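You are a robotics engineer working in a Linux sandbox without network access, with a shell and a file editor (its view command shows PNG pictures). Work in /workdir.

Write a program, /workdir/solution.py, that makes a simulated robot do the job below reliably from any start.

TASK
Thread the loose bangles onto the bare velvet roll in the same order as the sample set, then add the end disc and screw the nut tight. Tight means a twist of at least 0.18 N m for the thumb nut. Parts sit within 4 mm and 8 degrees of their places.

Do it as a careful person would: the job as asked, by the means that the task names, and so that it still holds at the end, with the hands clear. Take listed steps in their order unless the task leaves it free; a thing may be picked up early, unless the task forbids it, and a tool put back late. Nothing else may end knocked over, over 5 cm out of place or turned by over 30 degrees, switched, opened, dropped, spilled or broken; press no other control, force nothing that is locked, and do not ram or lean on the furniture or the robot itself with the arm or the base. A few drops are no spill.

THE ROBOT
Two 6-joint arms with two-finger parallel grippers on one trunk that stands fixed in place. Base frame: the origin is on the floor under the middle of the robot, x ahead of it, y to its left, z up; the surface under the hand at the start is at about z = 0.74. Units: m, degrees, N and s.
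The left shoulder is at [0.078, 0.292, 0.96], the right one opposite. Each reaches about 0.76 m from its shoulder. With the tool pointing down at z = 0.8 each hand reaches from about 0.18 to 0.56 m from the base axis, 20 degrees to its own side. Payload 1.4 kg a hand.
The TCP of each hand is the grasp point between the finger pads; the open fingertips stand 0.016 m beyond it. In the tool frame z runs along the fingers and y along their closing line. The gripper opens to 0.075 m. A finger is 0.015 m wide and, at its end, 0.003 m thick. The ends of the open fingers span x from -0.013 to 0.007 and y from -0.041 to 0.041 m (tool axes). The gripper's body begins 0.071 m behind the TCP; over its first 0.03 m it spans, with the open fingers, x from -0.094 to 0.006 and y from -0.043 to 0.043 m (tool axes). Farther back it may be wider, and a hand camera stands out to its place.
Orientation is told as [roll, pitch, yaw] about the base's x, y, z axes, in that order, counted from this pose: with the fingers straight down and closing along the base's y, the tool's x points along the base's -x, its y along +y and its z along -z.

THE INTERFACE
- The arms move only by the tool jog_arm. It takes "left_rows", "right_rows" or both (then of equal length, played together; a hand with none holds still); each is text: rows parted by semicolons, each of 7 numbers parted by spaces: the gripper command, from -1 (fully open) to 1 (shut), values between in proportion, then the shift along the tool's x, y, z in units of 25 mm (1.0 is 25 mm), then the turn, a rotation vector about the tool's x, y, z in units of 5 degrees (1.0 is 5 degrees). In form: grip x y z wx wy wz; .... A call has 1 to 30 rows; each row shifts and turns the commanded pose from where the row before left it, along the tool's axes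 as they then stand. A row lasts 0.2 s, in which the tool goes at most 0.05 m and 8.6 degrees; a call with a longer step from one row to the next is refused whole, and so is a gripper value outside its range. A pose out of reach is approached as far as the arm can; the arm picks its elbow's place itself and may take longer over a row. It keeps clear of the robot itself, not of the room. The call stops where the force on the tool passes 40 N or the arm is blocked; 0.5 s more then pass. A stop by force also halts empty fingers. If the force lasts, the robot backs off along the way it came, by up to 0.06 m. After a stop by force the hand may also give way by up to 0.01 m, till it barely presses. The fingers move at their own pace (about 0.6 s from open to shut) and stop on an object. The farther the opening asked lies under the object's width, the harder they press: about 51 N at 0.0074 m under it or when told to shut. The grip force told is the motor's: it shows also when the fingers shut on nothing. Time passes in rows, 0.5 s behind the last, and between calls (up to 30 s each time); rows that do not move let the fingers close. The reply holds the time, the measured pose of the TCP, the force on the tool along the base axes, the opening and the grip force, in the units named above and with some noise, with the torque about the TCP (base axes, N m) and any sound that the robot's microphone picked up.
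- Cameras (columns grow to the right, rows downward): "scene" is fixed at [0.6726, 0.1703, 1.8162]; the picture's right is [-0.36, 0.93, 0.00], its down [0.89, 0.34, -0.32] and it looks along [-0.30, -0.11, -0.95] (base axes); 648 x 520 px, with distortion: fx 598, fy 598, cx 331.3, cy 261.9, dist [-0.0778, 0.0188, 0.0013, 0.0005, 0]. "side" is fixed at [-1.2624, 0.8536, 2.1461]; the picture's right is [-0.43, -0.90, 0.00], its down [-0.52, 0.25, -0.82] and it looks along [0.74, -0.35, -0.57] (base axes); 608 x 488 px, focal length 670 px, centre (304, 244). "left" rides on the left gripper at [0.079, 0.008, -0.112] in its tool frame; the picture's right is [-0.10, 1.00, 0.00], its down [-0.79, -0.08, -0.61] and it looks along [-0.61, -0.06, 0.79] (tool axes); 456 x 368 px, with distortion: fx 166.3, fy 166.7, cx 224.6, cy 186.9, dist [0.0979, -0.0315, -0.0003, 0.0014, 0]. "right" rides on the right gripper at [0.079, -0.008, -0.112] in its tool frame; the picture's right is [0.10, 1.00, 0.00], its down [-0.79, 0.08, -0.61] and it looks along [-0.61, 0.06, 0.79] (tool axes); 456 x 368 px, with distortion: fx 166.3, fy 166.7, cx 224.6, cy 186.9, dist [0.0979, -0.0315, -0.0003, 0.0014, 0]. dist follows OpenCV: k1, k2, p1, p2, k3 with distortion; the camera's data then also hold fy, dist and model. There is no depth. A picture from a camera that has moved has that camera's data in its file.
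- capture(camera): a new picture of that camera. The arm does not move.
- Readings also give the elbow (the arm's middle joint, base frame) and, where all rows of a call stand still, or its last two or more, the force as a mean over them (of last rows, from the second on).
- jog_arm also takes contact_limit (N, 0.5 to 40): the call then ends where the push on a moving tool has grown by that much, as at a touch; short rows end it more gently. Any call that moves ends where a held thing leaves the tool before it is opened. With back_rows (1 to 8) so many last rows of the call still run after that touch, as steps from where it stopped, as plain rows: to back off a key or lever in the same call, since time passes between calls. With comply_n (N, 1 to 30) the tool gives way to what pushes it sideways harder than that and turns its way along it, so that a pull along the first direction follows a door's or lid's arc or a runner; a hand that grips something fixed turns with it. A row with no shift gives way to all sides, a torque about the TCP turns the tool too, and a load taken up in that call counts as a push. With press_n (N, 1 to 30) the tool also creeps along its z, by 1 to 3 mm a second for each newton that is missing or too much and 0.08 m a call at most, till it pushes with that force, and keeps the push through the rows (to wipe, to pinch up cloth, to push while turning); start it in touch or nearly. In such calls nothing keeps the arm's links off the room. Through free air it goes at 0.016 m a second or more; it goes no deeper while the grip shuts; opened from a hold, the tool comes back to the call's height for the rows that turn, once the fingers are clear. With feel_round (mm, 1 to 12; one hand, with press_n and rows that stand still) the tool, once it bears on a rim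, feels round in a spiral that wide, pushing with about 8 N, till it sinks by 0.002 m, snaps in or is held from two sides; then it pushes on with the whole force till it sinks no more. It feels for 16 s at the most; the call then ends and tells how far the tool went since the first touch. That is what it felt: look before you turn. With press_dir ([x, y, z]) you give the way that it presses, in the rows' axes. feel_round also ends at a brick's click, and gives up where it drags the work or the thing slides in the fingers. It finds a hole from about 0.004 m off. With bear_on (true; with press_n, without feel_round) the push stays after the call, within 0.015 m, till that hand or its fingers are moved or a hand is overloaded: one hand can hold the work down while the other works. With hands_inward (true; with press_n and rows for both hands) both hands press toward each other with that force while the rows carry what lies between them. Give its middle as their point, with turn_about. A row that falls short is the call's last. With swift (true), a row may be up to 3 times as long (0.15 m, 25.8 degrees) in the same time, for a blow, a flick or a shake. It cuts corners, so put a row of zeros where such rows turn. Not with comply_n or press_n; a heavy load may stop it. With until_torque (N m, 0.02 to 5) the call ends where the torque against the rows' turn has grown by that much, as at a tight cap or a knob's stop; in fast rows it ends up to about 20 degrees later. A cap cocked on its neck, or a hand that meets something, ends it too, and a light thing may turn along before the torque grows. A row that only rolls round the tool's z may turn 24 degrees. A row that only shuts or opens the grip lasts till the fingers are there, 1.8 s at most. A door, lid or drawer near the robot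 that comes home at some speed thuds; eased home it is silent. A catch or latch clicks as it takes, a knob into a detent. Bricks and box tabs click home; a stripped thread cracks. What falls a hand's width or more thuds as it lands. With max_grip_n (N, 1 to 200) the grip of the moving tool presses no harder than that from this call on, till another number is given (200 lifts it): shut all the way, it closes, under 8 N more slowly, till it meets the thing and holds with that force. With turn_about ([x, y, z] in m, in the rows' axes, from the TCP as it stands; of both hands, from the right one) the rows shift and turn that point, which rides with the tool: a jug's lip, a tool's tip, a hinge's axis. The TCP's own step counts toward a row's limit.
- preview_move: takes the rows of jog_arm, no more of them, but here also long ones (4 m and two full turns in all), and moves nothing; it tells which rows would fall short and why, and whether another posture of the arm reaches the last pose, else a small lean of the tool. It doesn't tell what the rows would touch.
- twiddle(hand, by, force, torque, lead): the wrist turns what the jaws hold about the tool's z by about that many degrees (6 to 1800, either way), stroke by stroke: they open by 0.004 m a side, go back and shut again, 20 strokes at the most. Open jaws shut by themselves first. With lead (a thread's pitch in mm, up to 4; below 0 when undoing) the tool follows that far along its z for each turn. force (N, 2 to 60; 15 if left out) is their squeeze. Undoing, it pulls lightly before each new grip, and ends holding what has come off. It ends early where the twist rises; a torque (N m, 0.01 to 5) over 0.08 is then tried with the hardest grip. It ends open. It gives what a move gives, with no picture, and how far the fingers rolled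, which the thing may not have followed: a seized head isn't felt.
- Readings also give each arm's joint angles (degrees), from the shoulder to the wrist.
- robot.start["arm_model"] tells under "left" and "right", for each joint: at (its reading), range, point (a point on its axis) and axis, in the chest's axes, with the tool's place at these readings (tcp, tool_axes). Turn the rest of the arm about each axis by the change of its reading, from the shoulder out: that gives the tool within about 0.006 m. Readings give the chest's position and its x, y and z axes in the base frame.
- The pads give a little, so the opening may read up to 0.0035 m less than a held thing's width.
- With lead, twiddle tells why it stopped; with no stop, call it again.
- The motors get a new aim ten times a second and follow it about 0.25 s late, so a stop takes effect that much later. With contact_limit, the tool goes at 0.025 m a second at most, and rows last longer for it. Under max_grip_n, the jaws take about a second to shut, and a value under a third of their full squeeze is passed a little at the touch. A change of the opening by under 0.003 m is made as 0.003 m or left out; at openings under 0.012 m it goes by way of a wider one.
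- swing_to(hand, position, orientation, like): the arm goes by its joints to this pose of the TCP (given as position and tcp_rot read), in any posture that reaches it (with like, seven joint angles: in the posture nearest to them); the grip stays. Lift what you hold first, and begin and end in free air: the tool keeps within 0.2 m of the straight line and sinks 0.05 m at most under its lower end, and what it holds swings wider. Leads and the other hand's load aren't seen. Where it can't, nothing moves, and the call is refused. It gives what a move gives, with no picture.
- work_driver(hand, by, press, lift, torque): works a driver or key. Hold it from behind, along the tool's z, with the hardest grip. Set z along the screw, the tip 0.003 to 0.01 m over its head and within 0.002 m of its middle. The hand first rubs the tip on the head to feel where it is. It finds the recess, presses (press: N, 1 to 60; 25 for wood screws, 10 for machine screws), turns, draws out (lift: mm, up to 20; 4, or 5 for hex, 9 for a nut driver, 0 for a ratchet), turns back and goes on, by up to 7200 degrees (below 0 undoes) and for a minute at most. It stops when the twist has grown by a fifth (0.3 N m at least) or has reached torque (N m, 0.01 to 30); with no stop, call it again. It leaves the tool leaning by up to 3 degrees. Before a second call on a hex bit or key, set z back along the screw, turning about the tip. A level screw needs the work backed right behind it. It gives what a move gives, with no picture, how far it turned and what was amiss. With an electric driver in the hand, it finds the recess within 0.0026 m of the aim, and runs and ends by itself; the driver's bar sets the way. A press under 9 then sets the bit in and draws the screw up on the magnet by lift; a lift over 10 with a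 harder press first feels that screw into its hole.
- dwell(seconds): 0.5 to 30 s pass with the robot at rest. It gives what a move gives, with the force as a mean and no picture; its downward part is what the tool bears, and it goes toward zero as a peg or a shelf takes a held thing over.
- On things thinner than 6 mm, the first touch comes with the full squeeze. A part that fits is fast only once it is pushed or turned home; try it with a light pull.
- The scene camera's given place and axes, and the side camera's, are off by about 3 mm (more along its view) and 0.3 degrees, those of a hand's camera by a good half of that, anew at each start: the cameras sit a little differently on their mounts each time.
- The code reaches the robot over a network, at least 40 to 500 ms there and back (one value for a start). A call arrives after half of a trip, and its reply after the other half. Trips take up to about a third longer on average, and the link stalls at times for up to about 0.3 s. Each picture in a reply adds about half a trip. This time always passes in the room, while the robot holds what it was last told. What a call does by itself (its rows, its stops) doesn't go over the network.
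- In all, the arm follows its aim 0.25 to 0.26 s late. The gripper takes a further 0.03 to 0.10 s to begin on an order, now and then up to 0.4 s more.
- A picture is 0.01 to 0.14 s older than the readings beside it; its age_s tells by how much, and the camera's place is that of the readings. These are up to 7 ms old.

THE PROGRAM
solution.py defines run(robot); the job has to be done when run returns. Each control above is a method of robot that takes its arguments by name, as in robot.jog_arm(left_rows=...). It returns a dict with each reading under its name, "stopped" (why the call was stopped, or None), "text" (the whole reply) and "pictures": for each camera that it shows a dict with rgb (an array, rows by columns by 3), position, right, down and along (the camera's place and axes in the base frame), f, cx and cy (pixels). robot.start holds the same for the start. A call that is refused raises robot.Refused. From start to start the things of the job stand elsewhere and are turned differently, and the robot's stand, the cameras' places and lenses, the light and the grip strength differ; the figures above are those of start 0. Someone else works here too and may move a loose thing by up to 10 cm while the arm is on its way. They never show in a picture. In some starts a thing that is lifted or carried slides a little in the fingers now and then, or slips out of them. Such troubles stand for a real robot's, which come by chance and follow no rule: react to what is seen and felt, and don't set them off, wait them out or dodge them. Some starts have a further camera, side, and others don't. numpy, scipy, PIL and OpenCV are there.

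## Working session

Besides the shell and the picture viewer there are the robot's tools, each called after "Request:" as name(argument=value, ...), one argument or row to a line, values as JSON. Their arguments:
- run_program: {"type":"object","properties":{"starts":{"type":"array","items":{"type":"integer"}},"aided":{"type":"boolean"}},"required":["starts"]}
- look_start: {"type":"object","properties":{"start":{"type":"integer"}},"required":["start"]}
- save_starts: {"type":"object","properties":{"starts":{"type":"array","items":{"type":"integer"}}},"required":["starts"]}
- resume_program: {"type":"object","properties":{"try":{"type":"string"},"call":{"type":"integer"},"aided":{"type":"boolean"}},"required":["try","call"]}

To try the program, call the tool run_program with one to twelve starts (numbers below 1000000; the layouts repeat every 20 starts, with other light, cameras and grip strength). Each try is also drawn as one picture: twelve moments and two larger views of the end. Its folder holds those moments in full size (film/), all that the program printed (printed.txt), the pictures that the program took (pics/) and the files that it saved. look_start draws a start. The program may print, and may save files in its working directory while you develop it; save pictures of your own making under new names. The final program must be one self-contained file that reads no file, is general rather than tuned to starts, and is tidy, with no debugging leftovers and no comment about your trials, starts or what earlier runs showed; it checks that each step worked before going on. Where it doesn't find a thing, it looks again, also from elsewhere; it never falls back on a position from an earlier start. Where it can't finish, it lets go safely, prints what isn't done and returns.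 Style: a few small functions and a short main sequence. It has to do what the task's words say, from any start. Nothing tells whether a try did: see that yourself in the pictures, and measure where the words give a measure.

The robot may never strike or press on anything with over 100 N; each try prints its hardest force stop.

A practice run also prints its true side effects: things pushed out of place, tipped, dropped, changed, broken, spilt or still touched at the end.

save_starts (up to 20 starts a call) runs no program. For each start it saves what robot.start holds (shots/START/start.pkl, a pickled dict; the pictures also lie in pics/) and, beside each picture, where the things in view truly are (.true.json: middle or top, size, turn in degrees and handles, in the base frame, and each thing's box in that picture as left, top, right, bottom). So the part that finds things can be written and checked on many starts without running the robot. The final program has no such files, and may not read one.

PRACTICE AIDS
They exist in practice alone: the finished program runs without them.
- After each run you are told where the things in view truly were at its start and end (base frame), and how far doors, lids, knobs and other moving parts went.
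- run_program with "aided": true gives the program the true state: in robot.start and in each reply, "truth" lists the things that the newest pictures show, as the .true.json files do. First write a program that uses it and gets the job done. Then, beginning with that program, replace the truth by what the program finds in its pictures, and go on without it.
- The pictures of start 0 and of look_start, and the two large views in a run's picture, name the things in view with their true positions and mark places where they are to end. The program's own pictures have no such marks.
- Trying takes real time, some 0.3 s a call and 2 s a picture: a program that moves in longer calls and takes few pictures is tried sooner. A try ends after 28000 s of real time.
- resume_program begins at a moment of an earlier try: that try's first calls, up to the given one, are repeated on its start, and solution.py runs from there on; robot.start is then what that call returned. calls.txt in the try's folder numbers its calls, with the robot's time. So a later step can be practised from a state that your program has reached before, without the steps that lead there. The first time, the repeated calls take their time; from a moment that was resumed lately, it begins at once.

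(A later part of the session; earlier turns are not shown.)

Request:
run_program(
  starts=[1028,1031,1033,1034,1035,1037,1038,1039],
  aided=false,
)

```text
start 1028: the program ran to its end; ended at 1867 s after 1063 calls; force stops 0; side effects: none; picture: runs/039_start1028/film.png
truly, at the start (base frame, m): bare bangle roll middle [0.386, 0.129, 0.841], turned 5.0 degrees; gold chain bangle middle [0.332, -0.051, 0.756], turned -174.0 degrees; teal silk bangle middle [0.43, 0.475, 0.746], turned 151.0 degrees; pearl bangle middle [0.433, -0.256, 0.756], turned -99.0 degrees; blue silk bangle middle [0.251, 0.191, 0.757], turned -40.0 degrees; green silk bangle middle [0.307, -0.175, 0.756], turned -12.0 degrees; broad ruby bangle middle [0.504, 0.229, 0.76], turned -112.0 degrees; green silk bangle middle [0.237, 0.469, 0.745], turned 93.0 degrees; blue silk bangle middle [0.224, 0.005, 0.757], turned 76.0 degrees; pearl bangle middle [0.399, 0.244, 0.756], turned -173.0 degrees; teal silk bangle middle [0.218, -0.223, 0.757], turned -168.0 degrees; gold chain bangle middle [0.281, 0.317, 0.756], turned -85.0 degrees; end disc middle [0.412, 0.347, 0.756], turned 49.0 degrees; thumb nut middle [0.241, 0.117, 0.761], turned 10.0 degrees; sample bangle set middle [0.444, -0.14, 0.847], turned -90.0 degrees; bangle set board middle [0.345, 0.075, 0.745], turned -90.0 degrees
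truly, at the end (base frame, m): bare bangle roll middle [0.385, 0.13, 0.841], turned 1.0 degrees; gold chain bangle middle [0.385, 0.129, 0.778], turned -157.0 degrees; teal silk bangle middle [0.384, 0.129, 0.789], turned 101.0 degrees; pearl bangle middle [0.384, 0.131, 0.876], turned -117.0 degrees; blue silk bangle middle [0.384, 0.13, 0.81], turned 1.0 degrees; green silk bangle middle [0.385, 0.131, 0.855], turned -25.0 degrees; broad ruby bangle middle [0.385, 0.13, 0.838], turned -127.0 degrees; green silk bangle middle [0.384, 0.13, 0.821], turned 91.0 degrees; blue silk bangle middle [0.385, 0.131, 0.865], turned -172.0 degrees; pearl bangle middle [0.385, 0.129, 0.799], turned 123.0 degrees; teal silk bangle middle [0.385, 0.13, 0.887], turned 174.0 degrees; gold chain bangle middle [0.385, 0.13, 0.898], turned -172.0 degrees; end disc middle [0.384, 0.13, 0.918], turned 8.0 degrees; thumb nut middle [0.385, 0.13, 0.933], turned 89.0 degrees
The set is threaded and the nut is tight.

start 1031: the program ran to its end; ended at 2044 s after 1089 calls; force stops 0; side effects: none; picture: runs/039_start1031/film.png
truly, at the start (base frame, m): bare bangle roll middle [0.384, -0.068, 0.841], turned -141.0 degrees; gold chain bangle middle [0.258, -0.294, 0.756], turned -69.0 degrees; teal silk bangle middle [0.316, 0.368, 0.746], turned -98.0 degrees; pearl bangle middle [0.369, -0.361, 0.756], turned -67.0 degrees; blue silk bangle middle [0.218, 0.053, 0.757], turned -3.0 degrees; green silk bangle middle [0.345, -0.23, 0.756], turned -90.0 degrees; broad ruby bangle middle [0.531, 0.251, 0.752], turned 146.0 degrees; green silk bangle middle [0.224, 0.281, 0.756], turned 24.0 degrees; blue silk bangle middle [0.374, 0.089, 0.757], turned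 -162.0 degrees; pearl bangle middle [0.345, 0.18, 0.756], turned -90.0 degrees; teal silk bangle middle [0.239, -0.123, 0.757], turned -16.0 degrees; gold chain bangle middle [0.212, 0.166, 0.756], turned -145.0 degrees; end disc middle [0.326, 0.274, 0.756], turned -172.0 degrees; thumb nut middle [0.245, -0.025, 0.761], turned -90.0 degrees; bangle set board middle [0.345, -0.025, 0.745], turned -90.0 degrees; sample bangle set middle [0.444, -0.24, 0.847], turned -90.0 degrees
truly, at the end (base frame, m): bare bangle roll middle [0.385, -0.07, 0.841], turned -145.0 degrees; gold chain bangle middle [0.385, -0.069, 0.778], turned -111.0 degrees; teal silk bangle middle [0.385, -0.07, 0.789], turned 159.0 degrees; pearl bangle middle [0.385, -0.07, 0.876], turned 48.0 degrees; blue silk bangle middle [0.385, -0.07, 0.865], turned -112.0 degrees; green silk bangle middle [0.384, -0.07, 0.821], turned -50.0 degrees; broad ruby bangle middle [0.384, -0.07, 0.838], turned 102.0 degrees; green silk bangle middle [0.385, -0.07, 0.855], turned 31.0 degrees; blue silk bangle middle [0.385, -0.07, 0.81], turned 179.0 degrees; pearl bangle middle [0.385, -0.069, 0.799], turned -120.0 degrees; teal silk bangle middle [0.385, -0.07, 0.887], turned -47.0 degrees; gold chain bangle middle [0.384, -0.07, 0.898], turned -131.0 degrees; end disc middle [0.384, -0.07, 0.918], turned 171.0 degrees; thumb nut middle [0.385, -0.07, 0.933], turned -126.0 degrees; sample bangle set middle [0.444, -0.24, 0.847], turned -90.0 degrees
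the pearl part is not in the fingers; trying again
The set is threaded and the nut is tight.

start 1033: the program ran to its end; ended at 1896 s after 1105 calls; force stops 0; side effects: none; picture: runs/039_start1033/film.png
truly, at the start (base frame, m): bare bangle roll middle [0.423, -0.085, 0.841], turned -91.0 degrees; gold chain bangle middle [0.278, -0.275, 0.756], turned 102.0 degrees; teal silk bangle middle [0.29, 0.225, 0.757], turned 83.0 degrees; pearl bangle middle [0.405, -0.424, 0.756], turned 126.0 degrees; blue silk bangle middle [0.296, 0.028, 0.757], turned -91.0 degrees; green silk bangle middle [0.389, -0.289, 0.756], turned -91.0 degrees; broad ruby bangle middle [0.476, 0.048, 0.763], turned 84.0 degrees; green silk bangle middle [0.38, 0.325, 0.745], turned -28.0 degrees; blue silk bangle middle [0.248, -0.137, 0.757], turned -82.0 degrees; pearl bangle middle [0.397, 0.121, 0.756], turned -91.0 degrees; teal silk bangle middle [0.249, -0.42, 0.754], turned 166.0 degrees; gold chain bangle middle [0.311, 0.125, 0.756], turned -118.0 degrees; end disc middle [0.499, 0.214, 0.756], turned -91.0 degrees; thumb nut middle [0.324, -0.036, 0.761], turned -82.0 degrees; bangle set board middle [0.393, -0.084, 0.745], turned -91.0 degrees; sample bangle set middle [0.488, -0.301, 0.847], turned -91.0 degrees
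truly, at the end (base frame, m): bare bangle roll middle [0.425, -0.085, 0.841], turned -102.0 degrees; gold chain bangle middle [0.426, -0.084, 0.898], turned 56.0 degrees; teal silk bangle middle [0.426, -0.085, 0.789], turned 31.0 degrees; pearl bangle middle [0.426, -0.084, 0.876], turned 165.0 degrees; blue silk bangle middle [0.425, -0.084, 0.81], turned -124.0 degrees; green silk bangle middle [0.425, -0.085, 0.855], turned -62.0 degrees; broad ruby bangle middle [0.426, -0.084, 0.838], turned 82.0 degrees; green silk bangle middle [0.425, -0.085, 0.821], turned -85.0 degrees; blue silk bangle middle [0.426, -0.084, 0.865], turned -53.0 degrees; pearl bangle middle [0.426, -0.084, 0.799], turned -123.0 degrees; teal silk bangle middle [0.426, -0.084, 0.887], turned 150.0 degrees; gold chain bangle middle [0.424, -0.085, 0.778], turned -150.0 degrees; end disc middle [0.424, -0.084, 0.918], turned -137.0 degrees; thumb nut middle [0.425, -0.085, 0.933], turned -36.0 degrees; sample bangle set middle [0.488, -0.301, 0.847], turned -91.0 degrees
The set is threaded and the nut is tight.

start 1034: the program ran to its end; ended at 2379 s after 1100 calls; force stops 0; side effects: none; picture: runs/039_start1034/film.png
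truly, at the start (base frame, m): bare bangle roll middle [0.423, -0.057, 0.841], turned -136.0 degrees; gold chain bangle middle [0.266, -0.104, 0.756], turned 86.0 degrees; teal silk bangle middle [0.411, 0.258, 0.757], turned 99.0 degrees; pearl bangle middle [0.457, -0.4, 0.756], turned -157.0 degrees; blue silk bangle middle [0.244, -0.012, 0.756], turned 8.0 degrees; green silk bangle middle [0.305, -0.376, 0.756], turned -89.0 degrees; broad ruby bangle middle [0.54, 0.138, 0.763], turned -113.0 degrees; green silk bangle middle [0.282, 0.266, 0.756], turned 92.0 degrees; blue silk bangle middle [0.318, -0.187, 0.757], turned 0.0 degrees; pearl bangle middle [0.407, 0.118, 0.756], turned 5.0 degrees; teal silk bangle middle [0.257, -0.281, 0.757], turned -3.0 degrees; gold chain bangle middle [0.279, 0.112, 0.756], turned 1.0 degrees; end disc middle [0.495, 0.225, 0.756], turned -90.0 degrees; thumb nut middle [0.409, -0.166, 0.761], turned -96.0 degrees; bangle set board middle [0.395, -0.075, 0.745], turned -90.0 degrees; sample bangle set middle [0.494, -0.29, 0.847], turned -90.0 degrees
truly, at the end (base frame, m): bare bangle roll middle [0.418, -0.059, 0.841], turned -142.0 degrees; gold chain bangle middle [0.417, -0.059, 0.898], turned 29.0 degrees; teal silk bangle middle [0.419, -0.059, 0.789], turned 61.0 degrees; pearl bangle middle [0.417, -0.059, 0.876], turned -65.0 degrees; blue silk bangle middle [0.418, -0.06, 0.865], turned 137.0 degrees; green silk bangle middle [0.417, -0.06, 0.821], turned -18.0 degrees; broad ruby bangle middle [0.418, -0.06, 0.838], turned -149.0 degrees; green silk bangle middle [0.418, -0.06, 0.855], turned 47.0 degrees; blue silk bangle middle [0.418, -0.059, 0.81], turned -6.0 degrees; pearl bangle middle [0.418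, -0.059, 0.799], turned -12.0 degrees; teal silk bangle middle [0.418, -0.059, 0.887], turned -42.0 degrees; gold chain bangle middle [0.418, -0.059, 0.778], turned -34.0 degrees; end disc middle [0.417, -0.059, 0.918], turned -131.0 degrees; thumb nut middle [0.418, -0.059, 0.933], turned -131.0 degrees; sample bangle set middle [0.493, -0.29, 0.847], turned -90.0 degrees
The set is threaded and the nut is tight.

start 1035: the program ran to its end; ended at 2895 s after 1240 calls; force stops 0; side effects: none; picture: runs/039_start1035/film.png
truly, at the start (base frame, m): bare bangle roll middle [0.362, -0.08, 0.841], turned 96.0 degrees; gold chain bangle middle [0.387, -0.231, 0.756], turned 17.0 degrees; teal silk bangle middle [0.348, 0.163, 0.757], turned -176.0 degrees; pearl bangle middle [0.358, -0.471, 0.756], turned 29.0 degrees; blue silk bangle middle [0.227, -0.059, 0.757], turned 15.0 degrees; green silk bangle middle [0.345, -0.33, 0.756], turned -90.0 degrees; broad ruby bangle middle [0.476, -0.033, 0.763], turned -176.0 degrees; green silk bangle middle [0.248, 0.274, 0.745], turned -52.0 degrees; blue silk bangle middle [0.26, -0.222, 0.757], turned -81.0 degrees; pearl bangle middle [0.477, 0.181, 0.756], turned 125.0 degrees; teal silk bangle middle [0.209, -0.484, 0.753], turned 127.0 degrees; gold chain bangle middle [0.245, 0.08, 0.756], turned -90.0 degrees; end disc middle [0.368, 0.277, 0.745], turned -104.0 degrees; thumb nut middle [0.271, -0.154, 0.761], turned -21.0 degrees; sample bangle set middle [0.444, -0.34, 0.847], turned -90.0 degrees; bangle set board middle [0.345, -0.125, 0.745], turned -90.0 degrees
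truly, at the end (base frame, m): bare bangle roll middle [0.362, -0.08, 0.841], turned 96.0 degrees; gold chain bangle middle [0.362, -0.08, 0.778], turned -8.0 degrees; teal silk bangle middle [0.361, -0.079, 0.789], turned 158.0 degrees; pearl bangle middle [0.361, -0.08, 0.799], turned 92.0 degrees; blue silk bangle middle [0.361, -0.081, 0.865], turned -87.0 degrees; green silk bangle middle [0.361, -0.081, 0.855], turned -14.0 degrees; broad ruby bangle middle [0.362, -0.08, 0.838], turned 147.0 degrees; green silk bangle middle [0.361, -0.08, 0.821], turned -43.0 degrees; blue silk bangle middle [0.361, -0.081, 0.81], turned -118.0 degrees; pearl bangle middle [0.362, -0.081, 0.876], turned 93.0 degrees; teal silk bangle middle [0.362, -0.081, 0.887], turned -102.0 degrees; gold chain bangle middle [0.362, -0.081, 0.898], turned -177.0 degrees; end disc middle [0.362, -0.08, 0.918], turned -156.0 degrees; thumb nut middle [0.373, -0.069, 0.937], turned -133.0 degrees; sample bangle set middle [0.444, -0.34, 0.847], turned -90.0 degrees
the green part is not in the fingers; trying again
the nut part is not in the fingers; trying again
the nut part is not in the fingers; trying again
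no nut part is found within reach; trying again
no nut part is found within reach; trying again
no nut part is found within reach; trying again
no nut part is found within reach; trying again
no nut part is found within reach; trying again
Not finished: the nut part does not get onto the roll. On the roll: gold, teal, pearl, blue, green, ruby, green, blue, pearl, teal, gold, disc; the nut is not tight.

start 1037: the program ran to its end; ended at 2423 s after 1355 calls; force stops 0; side effects: none; picture: runs/039_start1037/film.png
truly, at the start (base frame, m): bare bangle roll middle [0.38, -0.081, 0.841], turned -90.0 degrees; gold chain bangle middle [0.302, -0.317, 0.756], turned 86.0 degrees; teal silk bangle middle [0.434, 0.329, 0.746], turned 122.0 degrees; pearl bangle middle [0.365, -0.45, 0.751], turned -21.0 degrees; blue silk bangle middle [0.199, 0.018, 0.756], turned -173.0 degrees; green silk bangle middle [0.371, -0.191, 0.756], turned -10.0 degrees; broad ruby bangle middle [0.492, 0.138, 0.763], turned -93.0 degrees; green silk bangle middle [0.255, 0.296, 0.75], turned 89.0 degrees; blue silk bangle middle [0.234, -0.186, 0.757], turned -179.0 degrees; pearl bangle middle [0.368, 0.038, 0.756], turned 6.0 degrees; teal silk bangle middle [0.263, -0.414, 0.757], turned 55.0 degrees; gold chain bangle middle [0.21, 0.112, 0.756], turned 146.0 degrees; end disc middle [0.449, 0.219, 0.756], turned -90.0 degrees; thumb nut middle [0.25, -0.05, 0.761], turned -26.0 degrees; sample bangle set middle [0.45, -0.296, 0.847], turned -90.0 degrees; bangle set board middle [0.35, -0.081, 0.745], turned -90.0 degrees
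truly, at the end (base frame, m): bare bangle roll middle [0.384, -0.074, 0.841], turned -103.0 degrees; gold chain bangle middle [0.384, -0.074, 0.778], turned 155.0 degrees; teal silk bangle middle [0.385, -0.074, 0.887], turned 56.0 degrees; pearl bangle middle [0.385, -0.074, 0.876], turned 77.0 degrees; blue silk bangle middle [0.385, -0.073, 0.865], turned -88.0 degrees; green silk bangle middle [0.384, -0.073, 0.821], turned 56.0 degrees; broad ruby bangle middle [0.385, -0.074, 0.838], turned -136.0 degrees; green silk bangle middle [0.384, -0.074, 0.855], turned -59.0 degrees; blue silk bangle middle [0.385, -0.073, 0.81], turned -13.0 degrees; pearl bangle middle [0.385, -0.075, 0.799], turned -18.0 degrees; teal silk bangle middle [0.385, -0.074, 0.789], turned 148.0 degrees; gold chain bangle middle [0.385, -0.074, 0.898], turned 177.0 degrees; end disc middle [0.383, -0.074, 0.918], turned -139.0 degrees; thumb nut middle [0.384, -0.074, 0.933], turned -70.0 degrees; sample bangle set middle [0.45, -0.295, 0.847], turned -90.0 degrees
the left arm stopped: it would meet the robot or leave its reach; trying again
the gold part has turned in the fingers; trying again
The set is threaded and the nut is tight.

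start 1038: the program ran to its end; ended at 2078 s after 1102 calls; force stops 0; side effects: none; picture: runs/039_start1038/film.png
truly, at the start (base frame, m): bare bangle roll middle [0.433, 0.083, 0.841], turned -89.0 degrees; gold chain bangle middle [0.277, -0.129, 0.756], turned -76.0 degrees; teal silk bangle middle [0.456, 0.346, 0.757], turned 152.0 degrees; pearl bangle middle [0.435, -0.291, 0.75], turned -53.0 degrees; blue silk bangle middle [0.302, 0.191, 0.757], turned -89.0 degrees; green silk bangle middle [0.407, -0.122, 0.756], turned -89.0 degrees; broad ruby bangle middle [0.558, 0.075, 0.761], turned -168.0 degrees; green silk bangle middle [0.491, 0.459, 0.75], turned 118.0 degrees; blue silk bangle middle [0.342, -0.029, 0.757], turned 95.0 degrees; pearl bangle middle [0.44, 0.209, 0.756], turned -161.0 degrees; teal silk bangle middle [0.303, -0.272, 0.756], turned -13.0 degrees; gold chain bangle middle [0.345, 0.282, 0.756], turned -162.0 degrees; end disc middle [0.396, 0.47, 0.745], turned 6.0 degrees; thumb nut middle [0.317, 0.115, 0.761], turned -135.0 degrees; sample bangle set middle [0.506, -0.13, 0.847], turned -89.0 degrees; bangle set board middle [0.403, 0.083, 0.745], turned -89.0 degrees
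truly, at the end (base frame, m): bare bangle roll middle [0.437, 0.086, 0.841], turned -102.0 degrees; gold chain bangle middle [0.438, 0.085, 0.898], turned -45.0 degrees; teal silk bangle middle [0.437, 0.086, 0.789], turned 100.0 degrees; pearl bangle middle [0.437, 0.085, 0.876], turned -19.0 degrees; blue silk bangle middle [0.438, 0.085, 0.865], turned -80.0 degrees; green silk bangle middle [0.438, 0.085, 0.855], turned -112.0 degrees; broad ruby bangle middle [0.438, 0.085, 0.838], turned -175.0 degrees; green silk bangle middle [0.437, 0.086, 0.821], turned 45.0 degrees; blue silk bangle middle [0.437, 0.085, 0.81], turned 104.0 degrees; pearl bangle middle [0.438, 0.086, 0.799], turned 173.0 degrees; teal silk bangle middle [0.438, 0.085, 0.887], turned 108.0 degrees; gold chain bangle middle [0.437, 0.086, 0.778], turned 152.0 degrees; end disc middle [0.437, 0.087, 0.918], turned -125.0 degrees; thumb nut middle [0.437, 0.086, 0.933], turned -116.0 degrees
the hand does not get to the disc part; trying again
The set is threaded and the nut is tight.

start 1039: the program ran to its end; ended at 2337 s after 1222 calls; force stops 0; side effects: none; picture: runs/039_start1039/film.png
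truly, at the start (base frame, m): bare bangle roll middle [0.396, 0.103, 0.841], turned 135.0 degrees; gold chain bangle middle [0.205, -0.148, 0.756], turned 90.0 degrees; teal silk bangle middle [0.389, 0.474, 0.746], turned -173.0 degrees; pearl bangle middle [0.341, -0.325, 0.745], turned -76.0 degrees; blue silk bangle middle [0.245, 0.185, 0.757], turned -90.0 degrees; green silk bangle middle [0.222, -0.047, 0.756], turned -88.0 degrees; broad ruby bangle middle [0.507, 0.255, 0.759], turned -20.0 degrees; green silk bangle middle [0.27, 0.48, 0.745], turned 9.0 degrees; blue silk bangle middle [0.399, -0.023, 0.757], turned -82.0 degrees; pearl bangle middle [0.325, 0.287, 0.756], turned 75.0 degrees; teal silk bangle middle [0.208, -0.284, 0.753], turned 167.0 degrees; gold chain bangle middle [0.216, 0.356, 0.756], turned -2.0 degrees; end disc middle [0.445, 0.375, 0.756], turned -90.0 degrees; thumb nut middle [0.269, 0.071, 0.761], turned 74.0 degrees; sample bangle set middle [0.444, -0.14, 0.847], turned -90.0 degrees; bangle set board middle [0.345, 0.075, 0.745], turned -90.0 degrees
truly, at the end (base frame, m): bare bangle roll middle [0.394, 0.104, 0.841], turned 131.0 degrees; gold chain bangle middle [0.394, 0.103, 0.898], turned -114.0 degrees; teal silk bangle middle [0.394, 0.103, 0.789], turned 128.0 degrees; pearl bangle middle [0.393, 0.104, 0.876], turned 2.0 degrees; blue silk bangle middle [0.395, 0.103, 0.865], turned -63.0 degrees; green silk bangle middle [0.394, 0.104, 0.855], turned 171.0 degrees; broad ruby bangle middle [0.394, 0.104, 0.838], turned -57.0 degrees; green silk bangle middle [0.395, 0.103, 0.821], turned -102.0 degrees; blue silk bangle middle [0.395, 0.104, 0.81], turned -68.0 degrees; pearl bangle middle [0.393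, 0.104, 0.799], turned 46.0 degrees; teal silk bangle middle [0.395, 0.103, 0.887], turned -12.0 degrees; gold chain bangle middle [0.394, 0.104, 0.778], turned -108.0 degrees; end disc middle [0.393, 0.104, 0.918], turned -137.0 degrees; thumb nut middle [0.394, 0.104, 0.933], turned 123.0 degrees
the teal part is not in the fingers; trying again
The set is threaded and the nut is tight.
```

```bash
cd /workdir && rm -f view/*.png; ls runs/039_start1035/pics | grep png | tail -150 | head -90 | tr '\n' ' '; echo; cat dev/pp.py; sed -n 330,665p src/60_job.py
```

```text
439_left.png 445_right.png 449_right.png 451_right.png 454_right.png 459_right.png 467_right.png 468_left.png 471_right.png 472_left.png 477_right.png 478_left.png 481_left.png 487_left.png 490_left.png 493_left.png 496_left.png 503_left.png 510_left.png 511_right.png 514_left.png 515_right.png 519_left.png 520_right.png 524_left.png 525_right.png 528_right.png 536_right.png 539_right.png 541_right.png 544_right.png 550_right.png 560_right.png 561_left.png 564_right.png 565_left.png 567_right.png 568_left.png 571_left.png 577_right.png 580_right.png 583_right.png 586_right.png 591_right.png 600_right.png 601_left.png 604_right.png 605_left.png 608_right.png 609_left.png 611_right.png 612_left.png 615_left.png 623_left.png 626_left.png 628_left.png 631_left.png 635_left.png 643_left.png 644_right.png 648_left.png 649_right.png 656_left.png 657_right.png 664_left.png 665_right.png 669_left.png 670_right.png 679_left.png 680_right.png 682_left.png 683_right.png 690_left.png 691_right.png 695_right.png 700_left.png 703_left.png 705_left.png 708_left.png 712_left.png 716_left.png 719_left.png 724_left.png 727_left.png 737_right.png 741_right.png 749_left.png 752_left.png 755_left.png 759_left.png 
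import glob,cv2,numpy as np,sys
run=sys.argv[1]; ims=[]
for n in sys.argv[2:]:
    f=glob.glob(f'runs/{run}/pics/{int(n):03d}_*.png')[0]
    im=cv2.imread(f); cv2.putText(im,f.split('/')[-1],(3,14),0,.5,(0,255,255),1); ims.append(im)
while len(ims)%3: ims.append(ims[0]*0)
cv2.imwrite('view/a.png',np.vstack([np.hstack(ims[i:i+3]) for i in range(0,len(ims),3)]))
        across = part = other = None  # DEV
        if watched:
            across, other, part = see_across(arm, top - bias, first_across)
            first_across, sure = first_across or other, min(own.quality, other.quality, part.quality) > 0.3
            if sure:
                mine, theirs = sureness(view, top), sureness(across, top)
                differ = part.centre - other.centre - ROLL_TOP * other.axis - middle + top
                bias = np.linalg.solve(mine + theirs, theirs @ differ)
        miss = middle - top + bias
        dbg('lower', view, own, miss, middle - top, across, other, part, arm)
        if own.quality < 0.3 or np.hypot(*miss[:2]) > 0.03:
            raise Setback(f"the roll is not under the {arm.held.kind} part")
        yield miss, sure


def centre_over(arm, yaw):
    """Bring the part in the hand onto the roll's axis; returns how high it is over the roll's foot.

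    The other hand watches from the side, except for the nut, which the fingers hide from there.
    """
    kind, centre, lean = arm.held
    R, height = tool_axes(yaw, lean), poised(kind) - ROLL_TOP
    p = arm.world.stands["roll"].place + poised(kind) * UP - R @ centre
    arm.visit(p + HOVER * UP, R)
    if kind != "nut":
        value, *pose = plan_watch(arm, p, R)
        dbg('watch', value, yaw, heading(pose[1][:, 2]), apart(pose[0], p))
        if value < -50:
            raise Setback("the other hand cannot watch the roll")
        arm.other.visit(*pose, alone=False)
    for step, (miss, sure) in zip(range(10), offsets(arm, kind != "nut")):
        if abs(arm.held.lean - lean) > 12:
            raise Setback(f"the {kind} part has turned in the fingers")
        misses = (np.hypot(*(miss - SHIFT)[:2]) / 0.0006, abs(miss[2] - height) / (0.003 + 0.0001 * step ** 2),
                  angle(held_part(arm)[2], UP) / 4)
        if (sure or step > 4) and max(misses) < 1 + step / 10:
            return ROLL_TOP + miss[2]
        (here, axes), R = arm.true(arm.q), tool_axes(yaw, arm.held.lean)
        goal = here + (axes - R) @ arm.held.centre - miss + height * UP + SHIFT
        if step:
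            arm.settle(goal, R, 0.0005)
        else:
            arm.settle(goal + 0.008 * UP, R, 0.002)
    raise Setback(f"the {kind} part cannot be centred over the roll")


def fetch(arms, kind):
    """Get a part into a hand that can bring it onto the roll; returns that arm and its yaw there."""
    world = arms[0].world
    roll = world.stands["roll"]
    for _ in range(3):
        caught, world.caught = world.caught, None
        arm = pick(arms, caught or find_part(arms, kind))
        value, yaw = plan_carry(arm, roll.place + poised(kind) * UP, arm.held.lean, roll)
        if value > -50 and -14 < arm.held.lean < 38:
            return arm, yaw
        set_down(arm)
    raise Setback(f"no hand can bring the {kind} part to the roll")


def put_bangle(arm, yaw):
    """Bring a bangle round the roll's bevel, from where it slides down; any touch would tip it in the fingers."""
    centre_over(arm, yaw)
    dbg('sunk', arm, 0)


def put_disc(arm, yaw):
    """Lower the disc over the stud onto the roll."""
    for _ in range(3):
        centre_over(arm, yaw)
        sunk = arm.sink(0.024)
        dbg('sunk', arm, sunk)
        if sunk > 0.014:
            return
    raise Setback("the disc does not go over the stud")


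def put_nut(arm, yaw):
    """Set the nut on the stud, where it centres itself."""
    arm.sink(centre_over(arm, yaw) - NUT_SET + 0.001)
    dbg('sunk', arm, 0)


def note_caught(view, sight):
    """Note a part that hangs aslant on the roll, to be taken again."""
    world = view.arm.world
    world.caught = Thing(world, sight)
    world.take_in(view, {world.caught: sight})


def nudge_down(arms, bangle, roll, deeper):
    """Press down the high side of a bangle that hangs on the roll, with a fingertip that follows the bevel outward."""
    kind, foot = bangle.kind, arms[0].world.stands["roll"].place
    value, arm, R = plan_nudge(arms, foot + ROLL_TOP * UP, unit(bangle.axis * [1, 1, 0]))
    dbg('nudge', value, arm.side, angle(R[:, 1], unit(bangle.axis * [1, 1, 0])), angle(R[:, 2], -UP), angle(bangle.axis, UP))
    if value < -50:
        raise Setback("the top of the roll is out of reach")
    hanging, high = (bangle.centre - roll.centre) @ frame(roll.axis), -R[:, 1] * np.sign(R[:, 1] @ bangle.axis)
    shift = (BESIDE - OPEN / 2) * high - arm.aside * R[:, 1]
    arm.visit(standing(foot + (ROLL_TOP + HOVER) * UP + shift, R), R)
    for rise in (0.012, 0.004):
        view = arm.look()
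        view.screens.append((SHAPES[kind], foot + hanging, bangle.axis))
        roll = roll_top(view, None)
        view.screens = [(stand(), roll.centre, roll.axis)]
        bangle = Sight(kind, *fit(view, SHAPES[kind], roll.centre + frame(roll.axis) @ hanging, bangle.axis, slack=0.003, sway=3))
        ray = roll.centre + hanging[2] * roll.axis - view.eye  # the roll's axis lies this way; the bangle tells better how far
        foot = view.eye + ray * (bangle.centre - view.eye)[2] / ray[2] - hanging[2] * UP
        crest = bangle.centre - foot + 0.028 * unit(high - (high @ bangle.axis) * bangle.axis) + 0.45 * HEIGHT[kind] * bangle.axis
        dbg('crest', view, roll, bangle, crest @ high, crest[2], arm, foot)
        arm.settle(standing(foot + (crest[2] + rise) * UP + shift, R), R, 0.0009, 0.3)
    radii = np.arange(BESIDE, np.clip(crest @ high - 0.0055, 0.005, 0.021), -0.0015)[::-1]
    bevel = np.interp(radii, [0.019, BESIDE], [0.1615, 0.149])
    heights = np.maximum(np.linspace(crest[2] + 0.002, 0.149, len(radii)), bevel) - deeper
    gaps = OPEN - 2 * (BESIDE - radii)
    arm.grip(gaps[0] + 0.004, gaps[0])
    for arm.gap, depth in zip([*gaps, OPEN], -np.diff([crest[2] + 0.004, *heights, 0.137])):
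        arm.sink(depth)
        dbg('spread', arm, foot, high, depth)
    dbg('spread', arm, foot, high, None)
    let_go(arm)


def bangle_is_on(arms, kind, watcher):
    """Has the bangle come down onto the stack? If it hangs on the roll's top, it is helped down."""
    for tried, deeper in enumerate([0.0015, 0.003, 0, 0.0045] * 2 + [None]):
        for view, roll in itertools.islice(side_looks(arms, "roll", watcher), 3):
            gain, bangle = stack_gain(view, roll, arms[0].world.stack, kind), on_top([(view, roll)], kind)
            dbg('caught', view, roll, bangle, kind, gain)
            hangs = angle(bangle.axis, roll.axis) > 9 and bangle.quality > 0.5 + gain / 4
            if gain > 0.04 and (not hangs or tried > 3):
                return True
            if hangs:
                break
        else:
            return False
        if deeper is None:
            return note_caught(view, bangle)
        watcher = None
        with retrying(arms):
            nudge_down(arms, bangle, roll, deeper)


def disc_is_on(arms, kind, watcher):
    """Does the disc lie on the roll's top?"""
    for view, roll in itertools.islice(side_looks(arms, "roll", watcher), 3):
        disc = on_top([(view, roll)], kind)
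        dbg('cap', view, roll, disc)
        if disc.quality > 0.45 and angle(disc.axis, roll.axis) < 8 and (disc.centre - roll.centre) @ roll.axis < 0.171:
            return True


def nut_is_on(arms, *_):
    """Does the nut sit upright on the stud, as seen from two sides?"""
    for _ in range(3):
        with retrying(arms):
            nut, looks = arms[0].world.stands["roll"].place + NUT_SET * UP, []
            _, arm, axes = plan_strokes(arms, nut)
            for R in axes[[-1, 0]]:
                arm.visit(holding("nut", nut, UP, R) + 0.025 * UP, R)
                view = arm.look()
                looks.append((view, find_stand(view, "roll")))
            roll, sight = looks[-1][1], on_top(looks, "nut")
            dbg('cap', view, roll, sight)
            return sight.quality > 0.5 and (angle(sight.axis, roll.axis) < 12 or note_caught(view, sight))


def free_hands(arms):
    """After a setback: lay down what a hand still holds, and open it."""
    for arm in arms:
        for _ in range(2):
            with contextlib.suppress(Setback):
                if arm.held:
                    set_down(arm)
        arm.grip(OPEN)
        arm.held = None


@contextlib.contextmanager
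def retrying(arms):
    """A setback ends the step, and leaves the hands ready for another try."""
    try:
        yield
    except Setback as reason:
        print(f"{reason}; trying again")
        free_hands(arms)


def add(arms, kind):
    """Put one part on the roll, and see that it is there."""
    world = arms[0].world
    put, is_on = dict(disc=(put_disc, disc_is_on), nut=(put_nut, nut_is_on)).get(kind, (put_bangle, bangle_is_on))
    for _ in range(9):
        at_roll, watcher = bool(world.caught), None
        with retrying(arms):
            arm, yaw = fetch(arms, kind)
            at_roll = True
            put(arm, yaw)
            let_go(arm)
            watcher = None if arm.other.parked else arm.other
        if at_roll and is_on(arms, kind, watcher):
            world.stack += (kind,)
            return
    raise Setback(f"the {kind} part does not get onto the roll")


# ---------------------------------------------------------------- screwing the nut tight

class Strokes:
    """The strokes by which one hand turns the nut, and what they have taught about the arm."""

    def __init__(self, arms):
        self.home = arms[0].world.stands["roll"].place
        value, self.arm, self.axes = plan_strokes(arms, self.home + NUT_HOME * UP)
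        dbg('strokes', value, self.arm.side, len(self.axes), np.degrees(np.arcsin(-self.axes[0, 2, 0])))
        if value < -50:
            raise Setback("the nut is out of reach")
        self.lags = np.zeros((len(self.axes), 3)) + self.arm.lag[2] * UP  # by how much the aim leads the hand at each step
        self.share = (len(self.axes) - 1) * STEP / 360  # of a full turn, in one stroke
        self.idle, self.free = [], []  # the forces read with an empty hand, and the twists while the nut ran freely

    def places(self):
        """Where the tool stands at each step."""
        view = self.arm.look()
        roll = find_stand(view, "roll")
        nut = roll.centre + (NUT_HOME + 0.002) * roll.axis
        dbg('stroke', view, roll, nut)
        return holding("nut", nut, UP, self.axes) - self.arm.aside * self.axes[..., 1]

    def rehearse(self):
        """A stroke in the air over the nut, to learn how the hand trails its aim and what the joints' friction feels like."""
        arm, places, self.idle = self.arm, self.places() + 0.016 * UP, []
        arm.settle(places[0], self.axes[0])
        for p, R, lag in zip(places, self.axes, self.lags):
            arm.follow([arm.angles(p + lag, R)])
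            here, tool = arm.true(arm.q)
            lag += 0.8 * (p + R @ GRIP - here - tool @ GRIP).clip(-0.008, 0.008)
            self.idle.append(arm.reply["force"])
            dbg('twist', arm, p, R, 0)
        dbg('nut', arm)
        arm.follow(arm.angles(places, self.axes)[::-1])

    def turn(self):
        """One clockwise stroke; has the twist risen well above the free run's?

        The roll stands loose: it is pressed onto the board, and the hand learns to give way where it pushes sideways.
        """
        arm, places = self.arm, self.places()
        arm.settle(places[0], self.axes[0], 0.0015, 0.5)
        outward = (places[0] - arm.chain.shoulder) * [1, 1, 0]
        press = -0.11 * (outward @ outward) * (UP + 0.2 * unit(outward))
        arm.grip(*SQUEEZE["nut"])
        if arm.reply["finger_gap"] < arm.gap + 0.0017:
            raise Setback("the nut is not between the fingers")
        twists, rises = [], [0]
        for i, (p, R, lag, idle) in enumerate(zip(places, self.axes, self.lags, self.idle)):
            arm.follow([arm.angles(p + lag + press, R)])
            lag[:2] += 0.0004 * np.subtract(arm.reply["force"], idle)[:2].clip(-3, 3)
            twists.append(arm.reply["torque"][2])
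            rises.append(twists[i] - np.median([run[i] for run in self.free[-5:]]) if len(self.free) > 2 else 0)
            dbg('twist', arm, p, R, idle)
            tight = rises[-1] > 0.26 or min(rises[-2:]) > 0.14
            if tight:
                break
        else:
            self.free.append(twists)
        dbg('nut', arm, max(rises))
        arm.follow([arm.angles(p + lag, R)])
        arm.grip(0.05)
        arm.follow(arm.angles(places + 0.004 * UP, self.axes)[i::-1])
        return tight

    def screw_down(self):
        """Turn till the twist has risen in two of the last three strokes."""
        arm, risen = self.arm, []
        arm.visit(holding("nut", arm.world.stands["roll"].place + NUT_SET * UP, UP, self.axes[0]) + 0.025 * UP, self.axes[0])
        arm.grip(0.05)
        for _ in range(0 if self.idle else 3):
            self.rehearse()
        while sum(risen[-3:]) < 2:
            if len(risen) * self.share > 10:
                raise Setback("the nut does not come tight")
            risen.append(self.turn())
        dbg('tight', self)


def tighten(arms):
    """Turn the nut till it is down on the disc and tight; if it comes off the stud, it is put on again."""
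    world, strokes, turns = arms[0].world, None, 0
    for _ in range(6):
        if not strokes or apart(strokes.home, world.stands["roll"].place) > 0.025:
            strokes = Strokes(arms)
        before, tight = len(strokes.free), False
        with retrying(arms):
            strokes.screw_down()
            tight = True
        turns += (len(strokes.free) - before) * strokes.share
        if tight and turns > 3:
            return
        if not tight and len(strokes.free) == before:
            strokes = None  # not one stroke worked, so they are planned anew
        if not 2 < turns < 10 and not nut_is_on(arms):
            world.stack, turns = world.stack[:-1], 0
            add(arms, "nut")
    raise Setback("the nut does not come tight")


# ---------------------------------------------------------------- the job

def start_up(arms):
    """Lift both hands away from whatever stands before them, and park them."""
    for arm in arms:
        if arm.true(arm.q)[0][2] < TRAVEL - 0.01:
            arm.slide([-0.025, 0, 0.03])
        arm.park()


def run(robot):
    world = World()
    arms = [Arm(robot, side, world) for side in ("left", "right")]
    arms[0].other, arms[1].other = arms[::-1]
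    try:
        start_up(arms)
        survey(arms)
        world.parts = read_sample(arms) + ("disc", "nut")
        for kind in world.parts:
            dbg('=====', kind)
            add(arms, kind)
        tighten(arms)
        print("The set is threaded and the nut is tight.")
    except (Setback, robot.Refused) as reason:
        print(f"Not finished: {reason}. On the roll: {', '.join(world.stack) or 'nothing'}; the nut is not tight.")
        free_hands(arms)
    for arm in arms:
        with contextlib.suppress(Setback):
            arm.park()
```

View /workdir/runs/039_start1035/film.png

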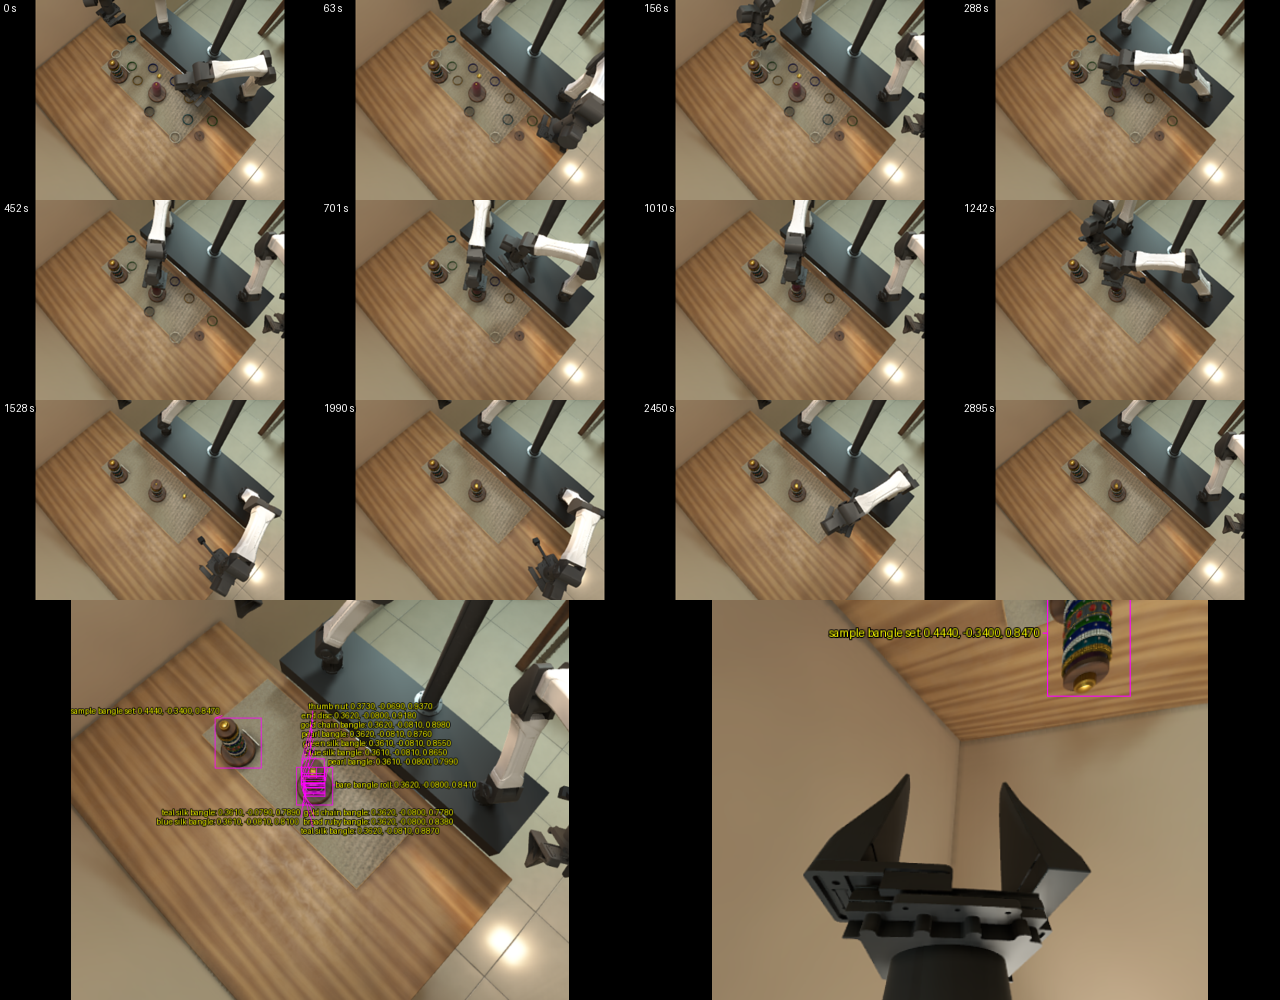

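```bash
cd /workdir && ls runs/039_start1035/pics | grep png | sort -n | awk -F_ '$1>=695' | head -70 | tr '\n' ' '; echo; awk '$1>=695 && $1<=900 && $4=="capture"{printf "%s:%s ",$1,$2}' runs/039_start1035/calls.txt; python3 dev/pp.py 039_start1035 700 703 705 708 712 716 719 724 727
```

```text
695_right.png 700_left.png 703_left.png 705_left.png 708_left.png 712_left.png 716_left.png 719_left.png 724_left.png 727_left.png 737_right.png 741_right.png 749_left.png 752_left.png 755_left.png 759_left.png 763_left.png 766_left.png 773_left.png 779_left.png 790_right.png 794_right.png 798_right.png 801_right.png 804_right.png 807_right.png 810_right.png 813_right.png 816_right.png 819_right.png 824_left.png 828_left.png 831_left.png 834_left.png 837_left.png 840_left.png 843_left.png 846_left.png 854_right.png 859_right.png 861_right.png 864_right.png 868_right.png 875_right.png 880_right.png 883_right.png 886_right.png 890_right.png 896_right.png 899_right.png 906_right.png 912_right.png 916_right.png 920_right.png 923_right.png 926_right.png 929_right.png 932_right.png 935_right.png 938_right.png 941_right.png 947_left.png 950_left.png 953_left.png 956_left.png 959_left.png 962_left.png 965_left.png 968_left.png 972_left.png 
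695:1375.6 697:1378.0 700:1381.7 704:1386.2 708:1394.5 711:1399.6 718:1412.8 724:1424.1 734:1451.6 738:1459.5 742:1468.7 745:1474.1 748:1479.1 751:1483.1 754:1489.2 757:1493.1 760:1500.2 763:1506.3 768:1522.8 771:1528.7 774:1534.0 777:1538.1 780:1544.7 783:1548.5 786:1555.3 789:1561.0 796:1614.7 801:1631.0 803:1633.3 806:1637.0 810:1641.2 817:1655.7 822:1671.9 825:1676.4 828:1680.2 832:1684.8 837:1698.2 840:1703.0 847:1715.1 853:1726.8 857:1734.9 861:1744.0 864:1749.9 867:1755.5 870:1759.5 873:1765.6 876:1769.5 879:1776.0 882:1781.3 887:1796.7 890:1802.4 893:1807.9 896:1812.0 899:1817.9 
```

View /workdir/view/a.png

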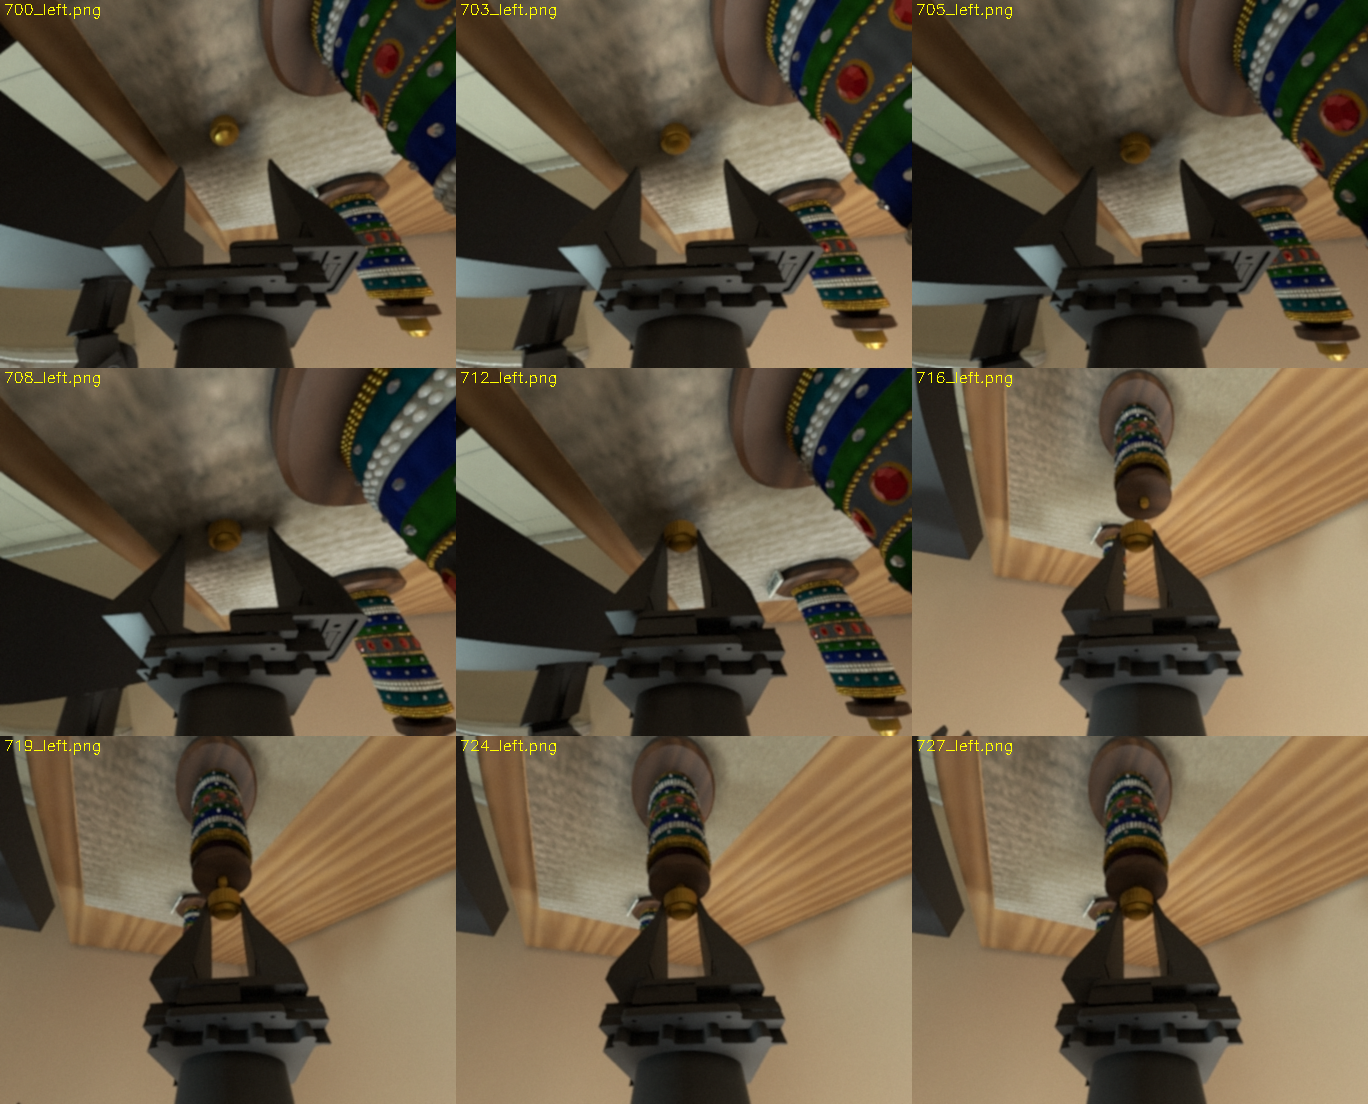

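```bash
cd /workdir && rm -f view/*.png; python3 dev/pp.py 039_start1035 737 741 749 752 755 759 763 766 773 779 790 794 && cp view/a.png view/b.png && python3 dev/pp.py 039_start1035 854 859 861 864 868 875 880 883 886 890 896 899
```

```text
(no output)
```

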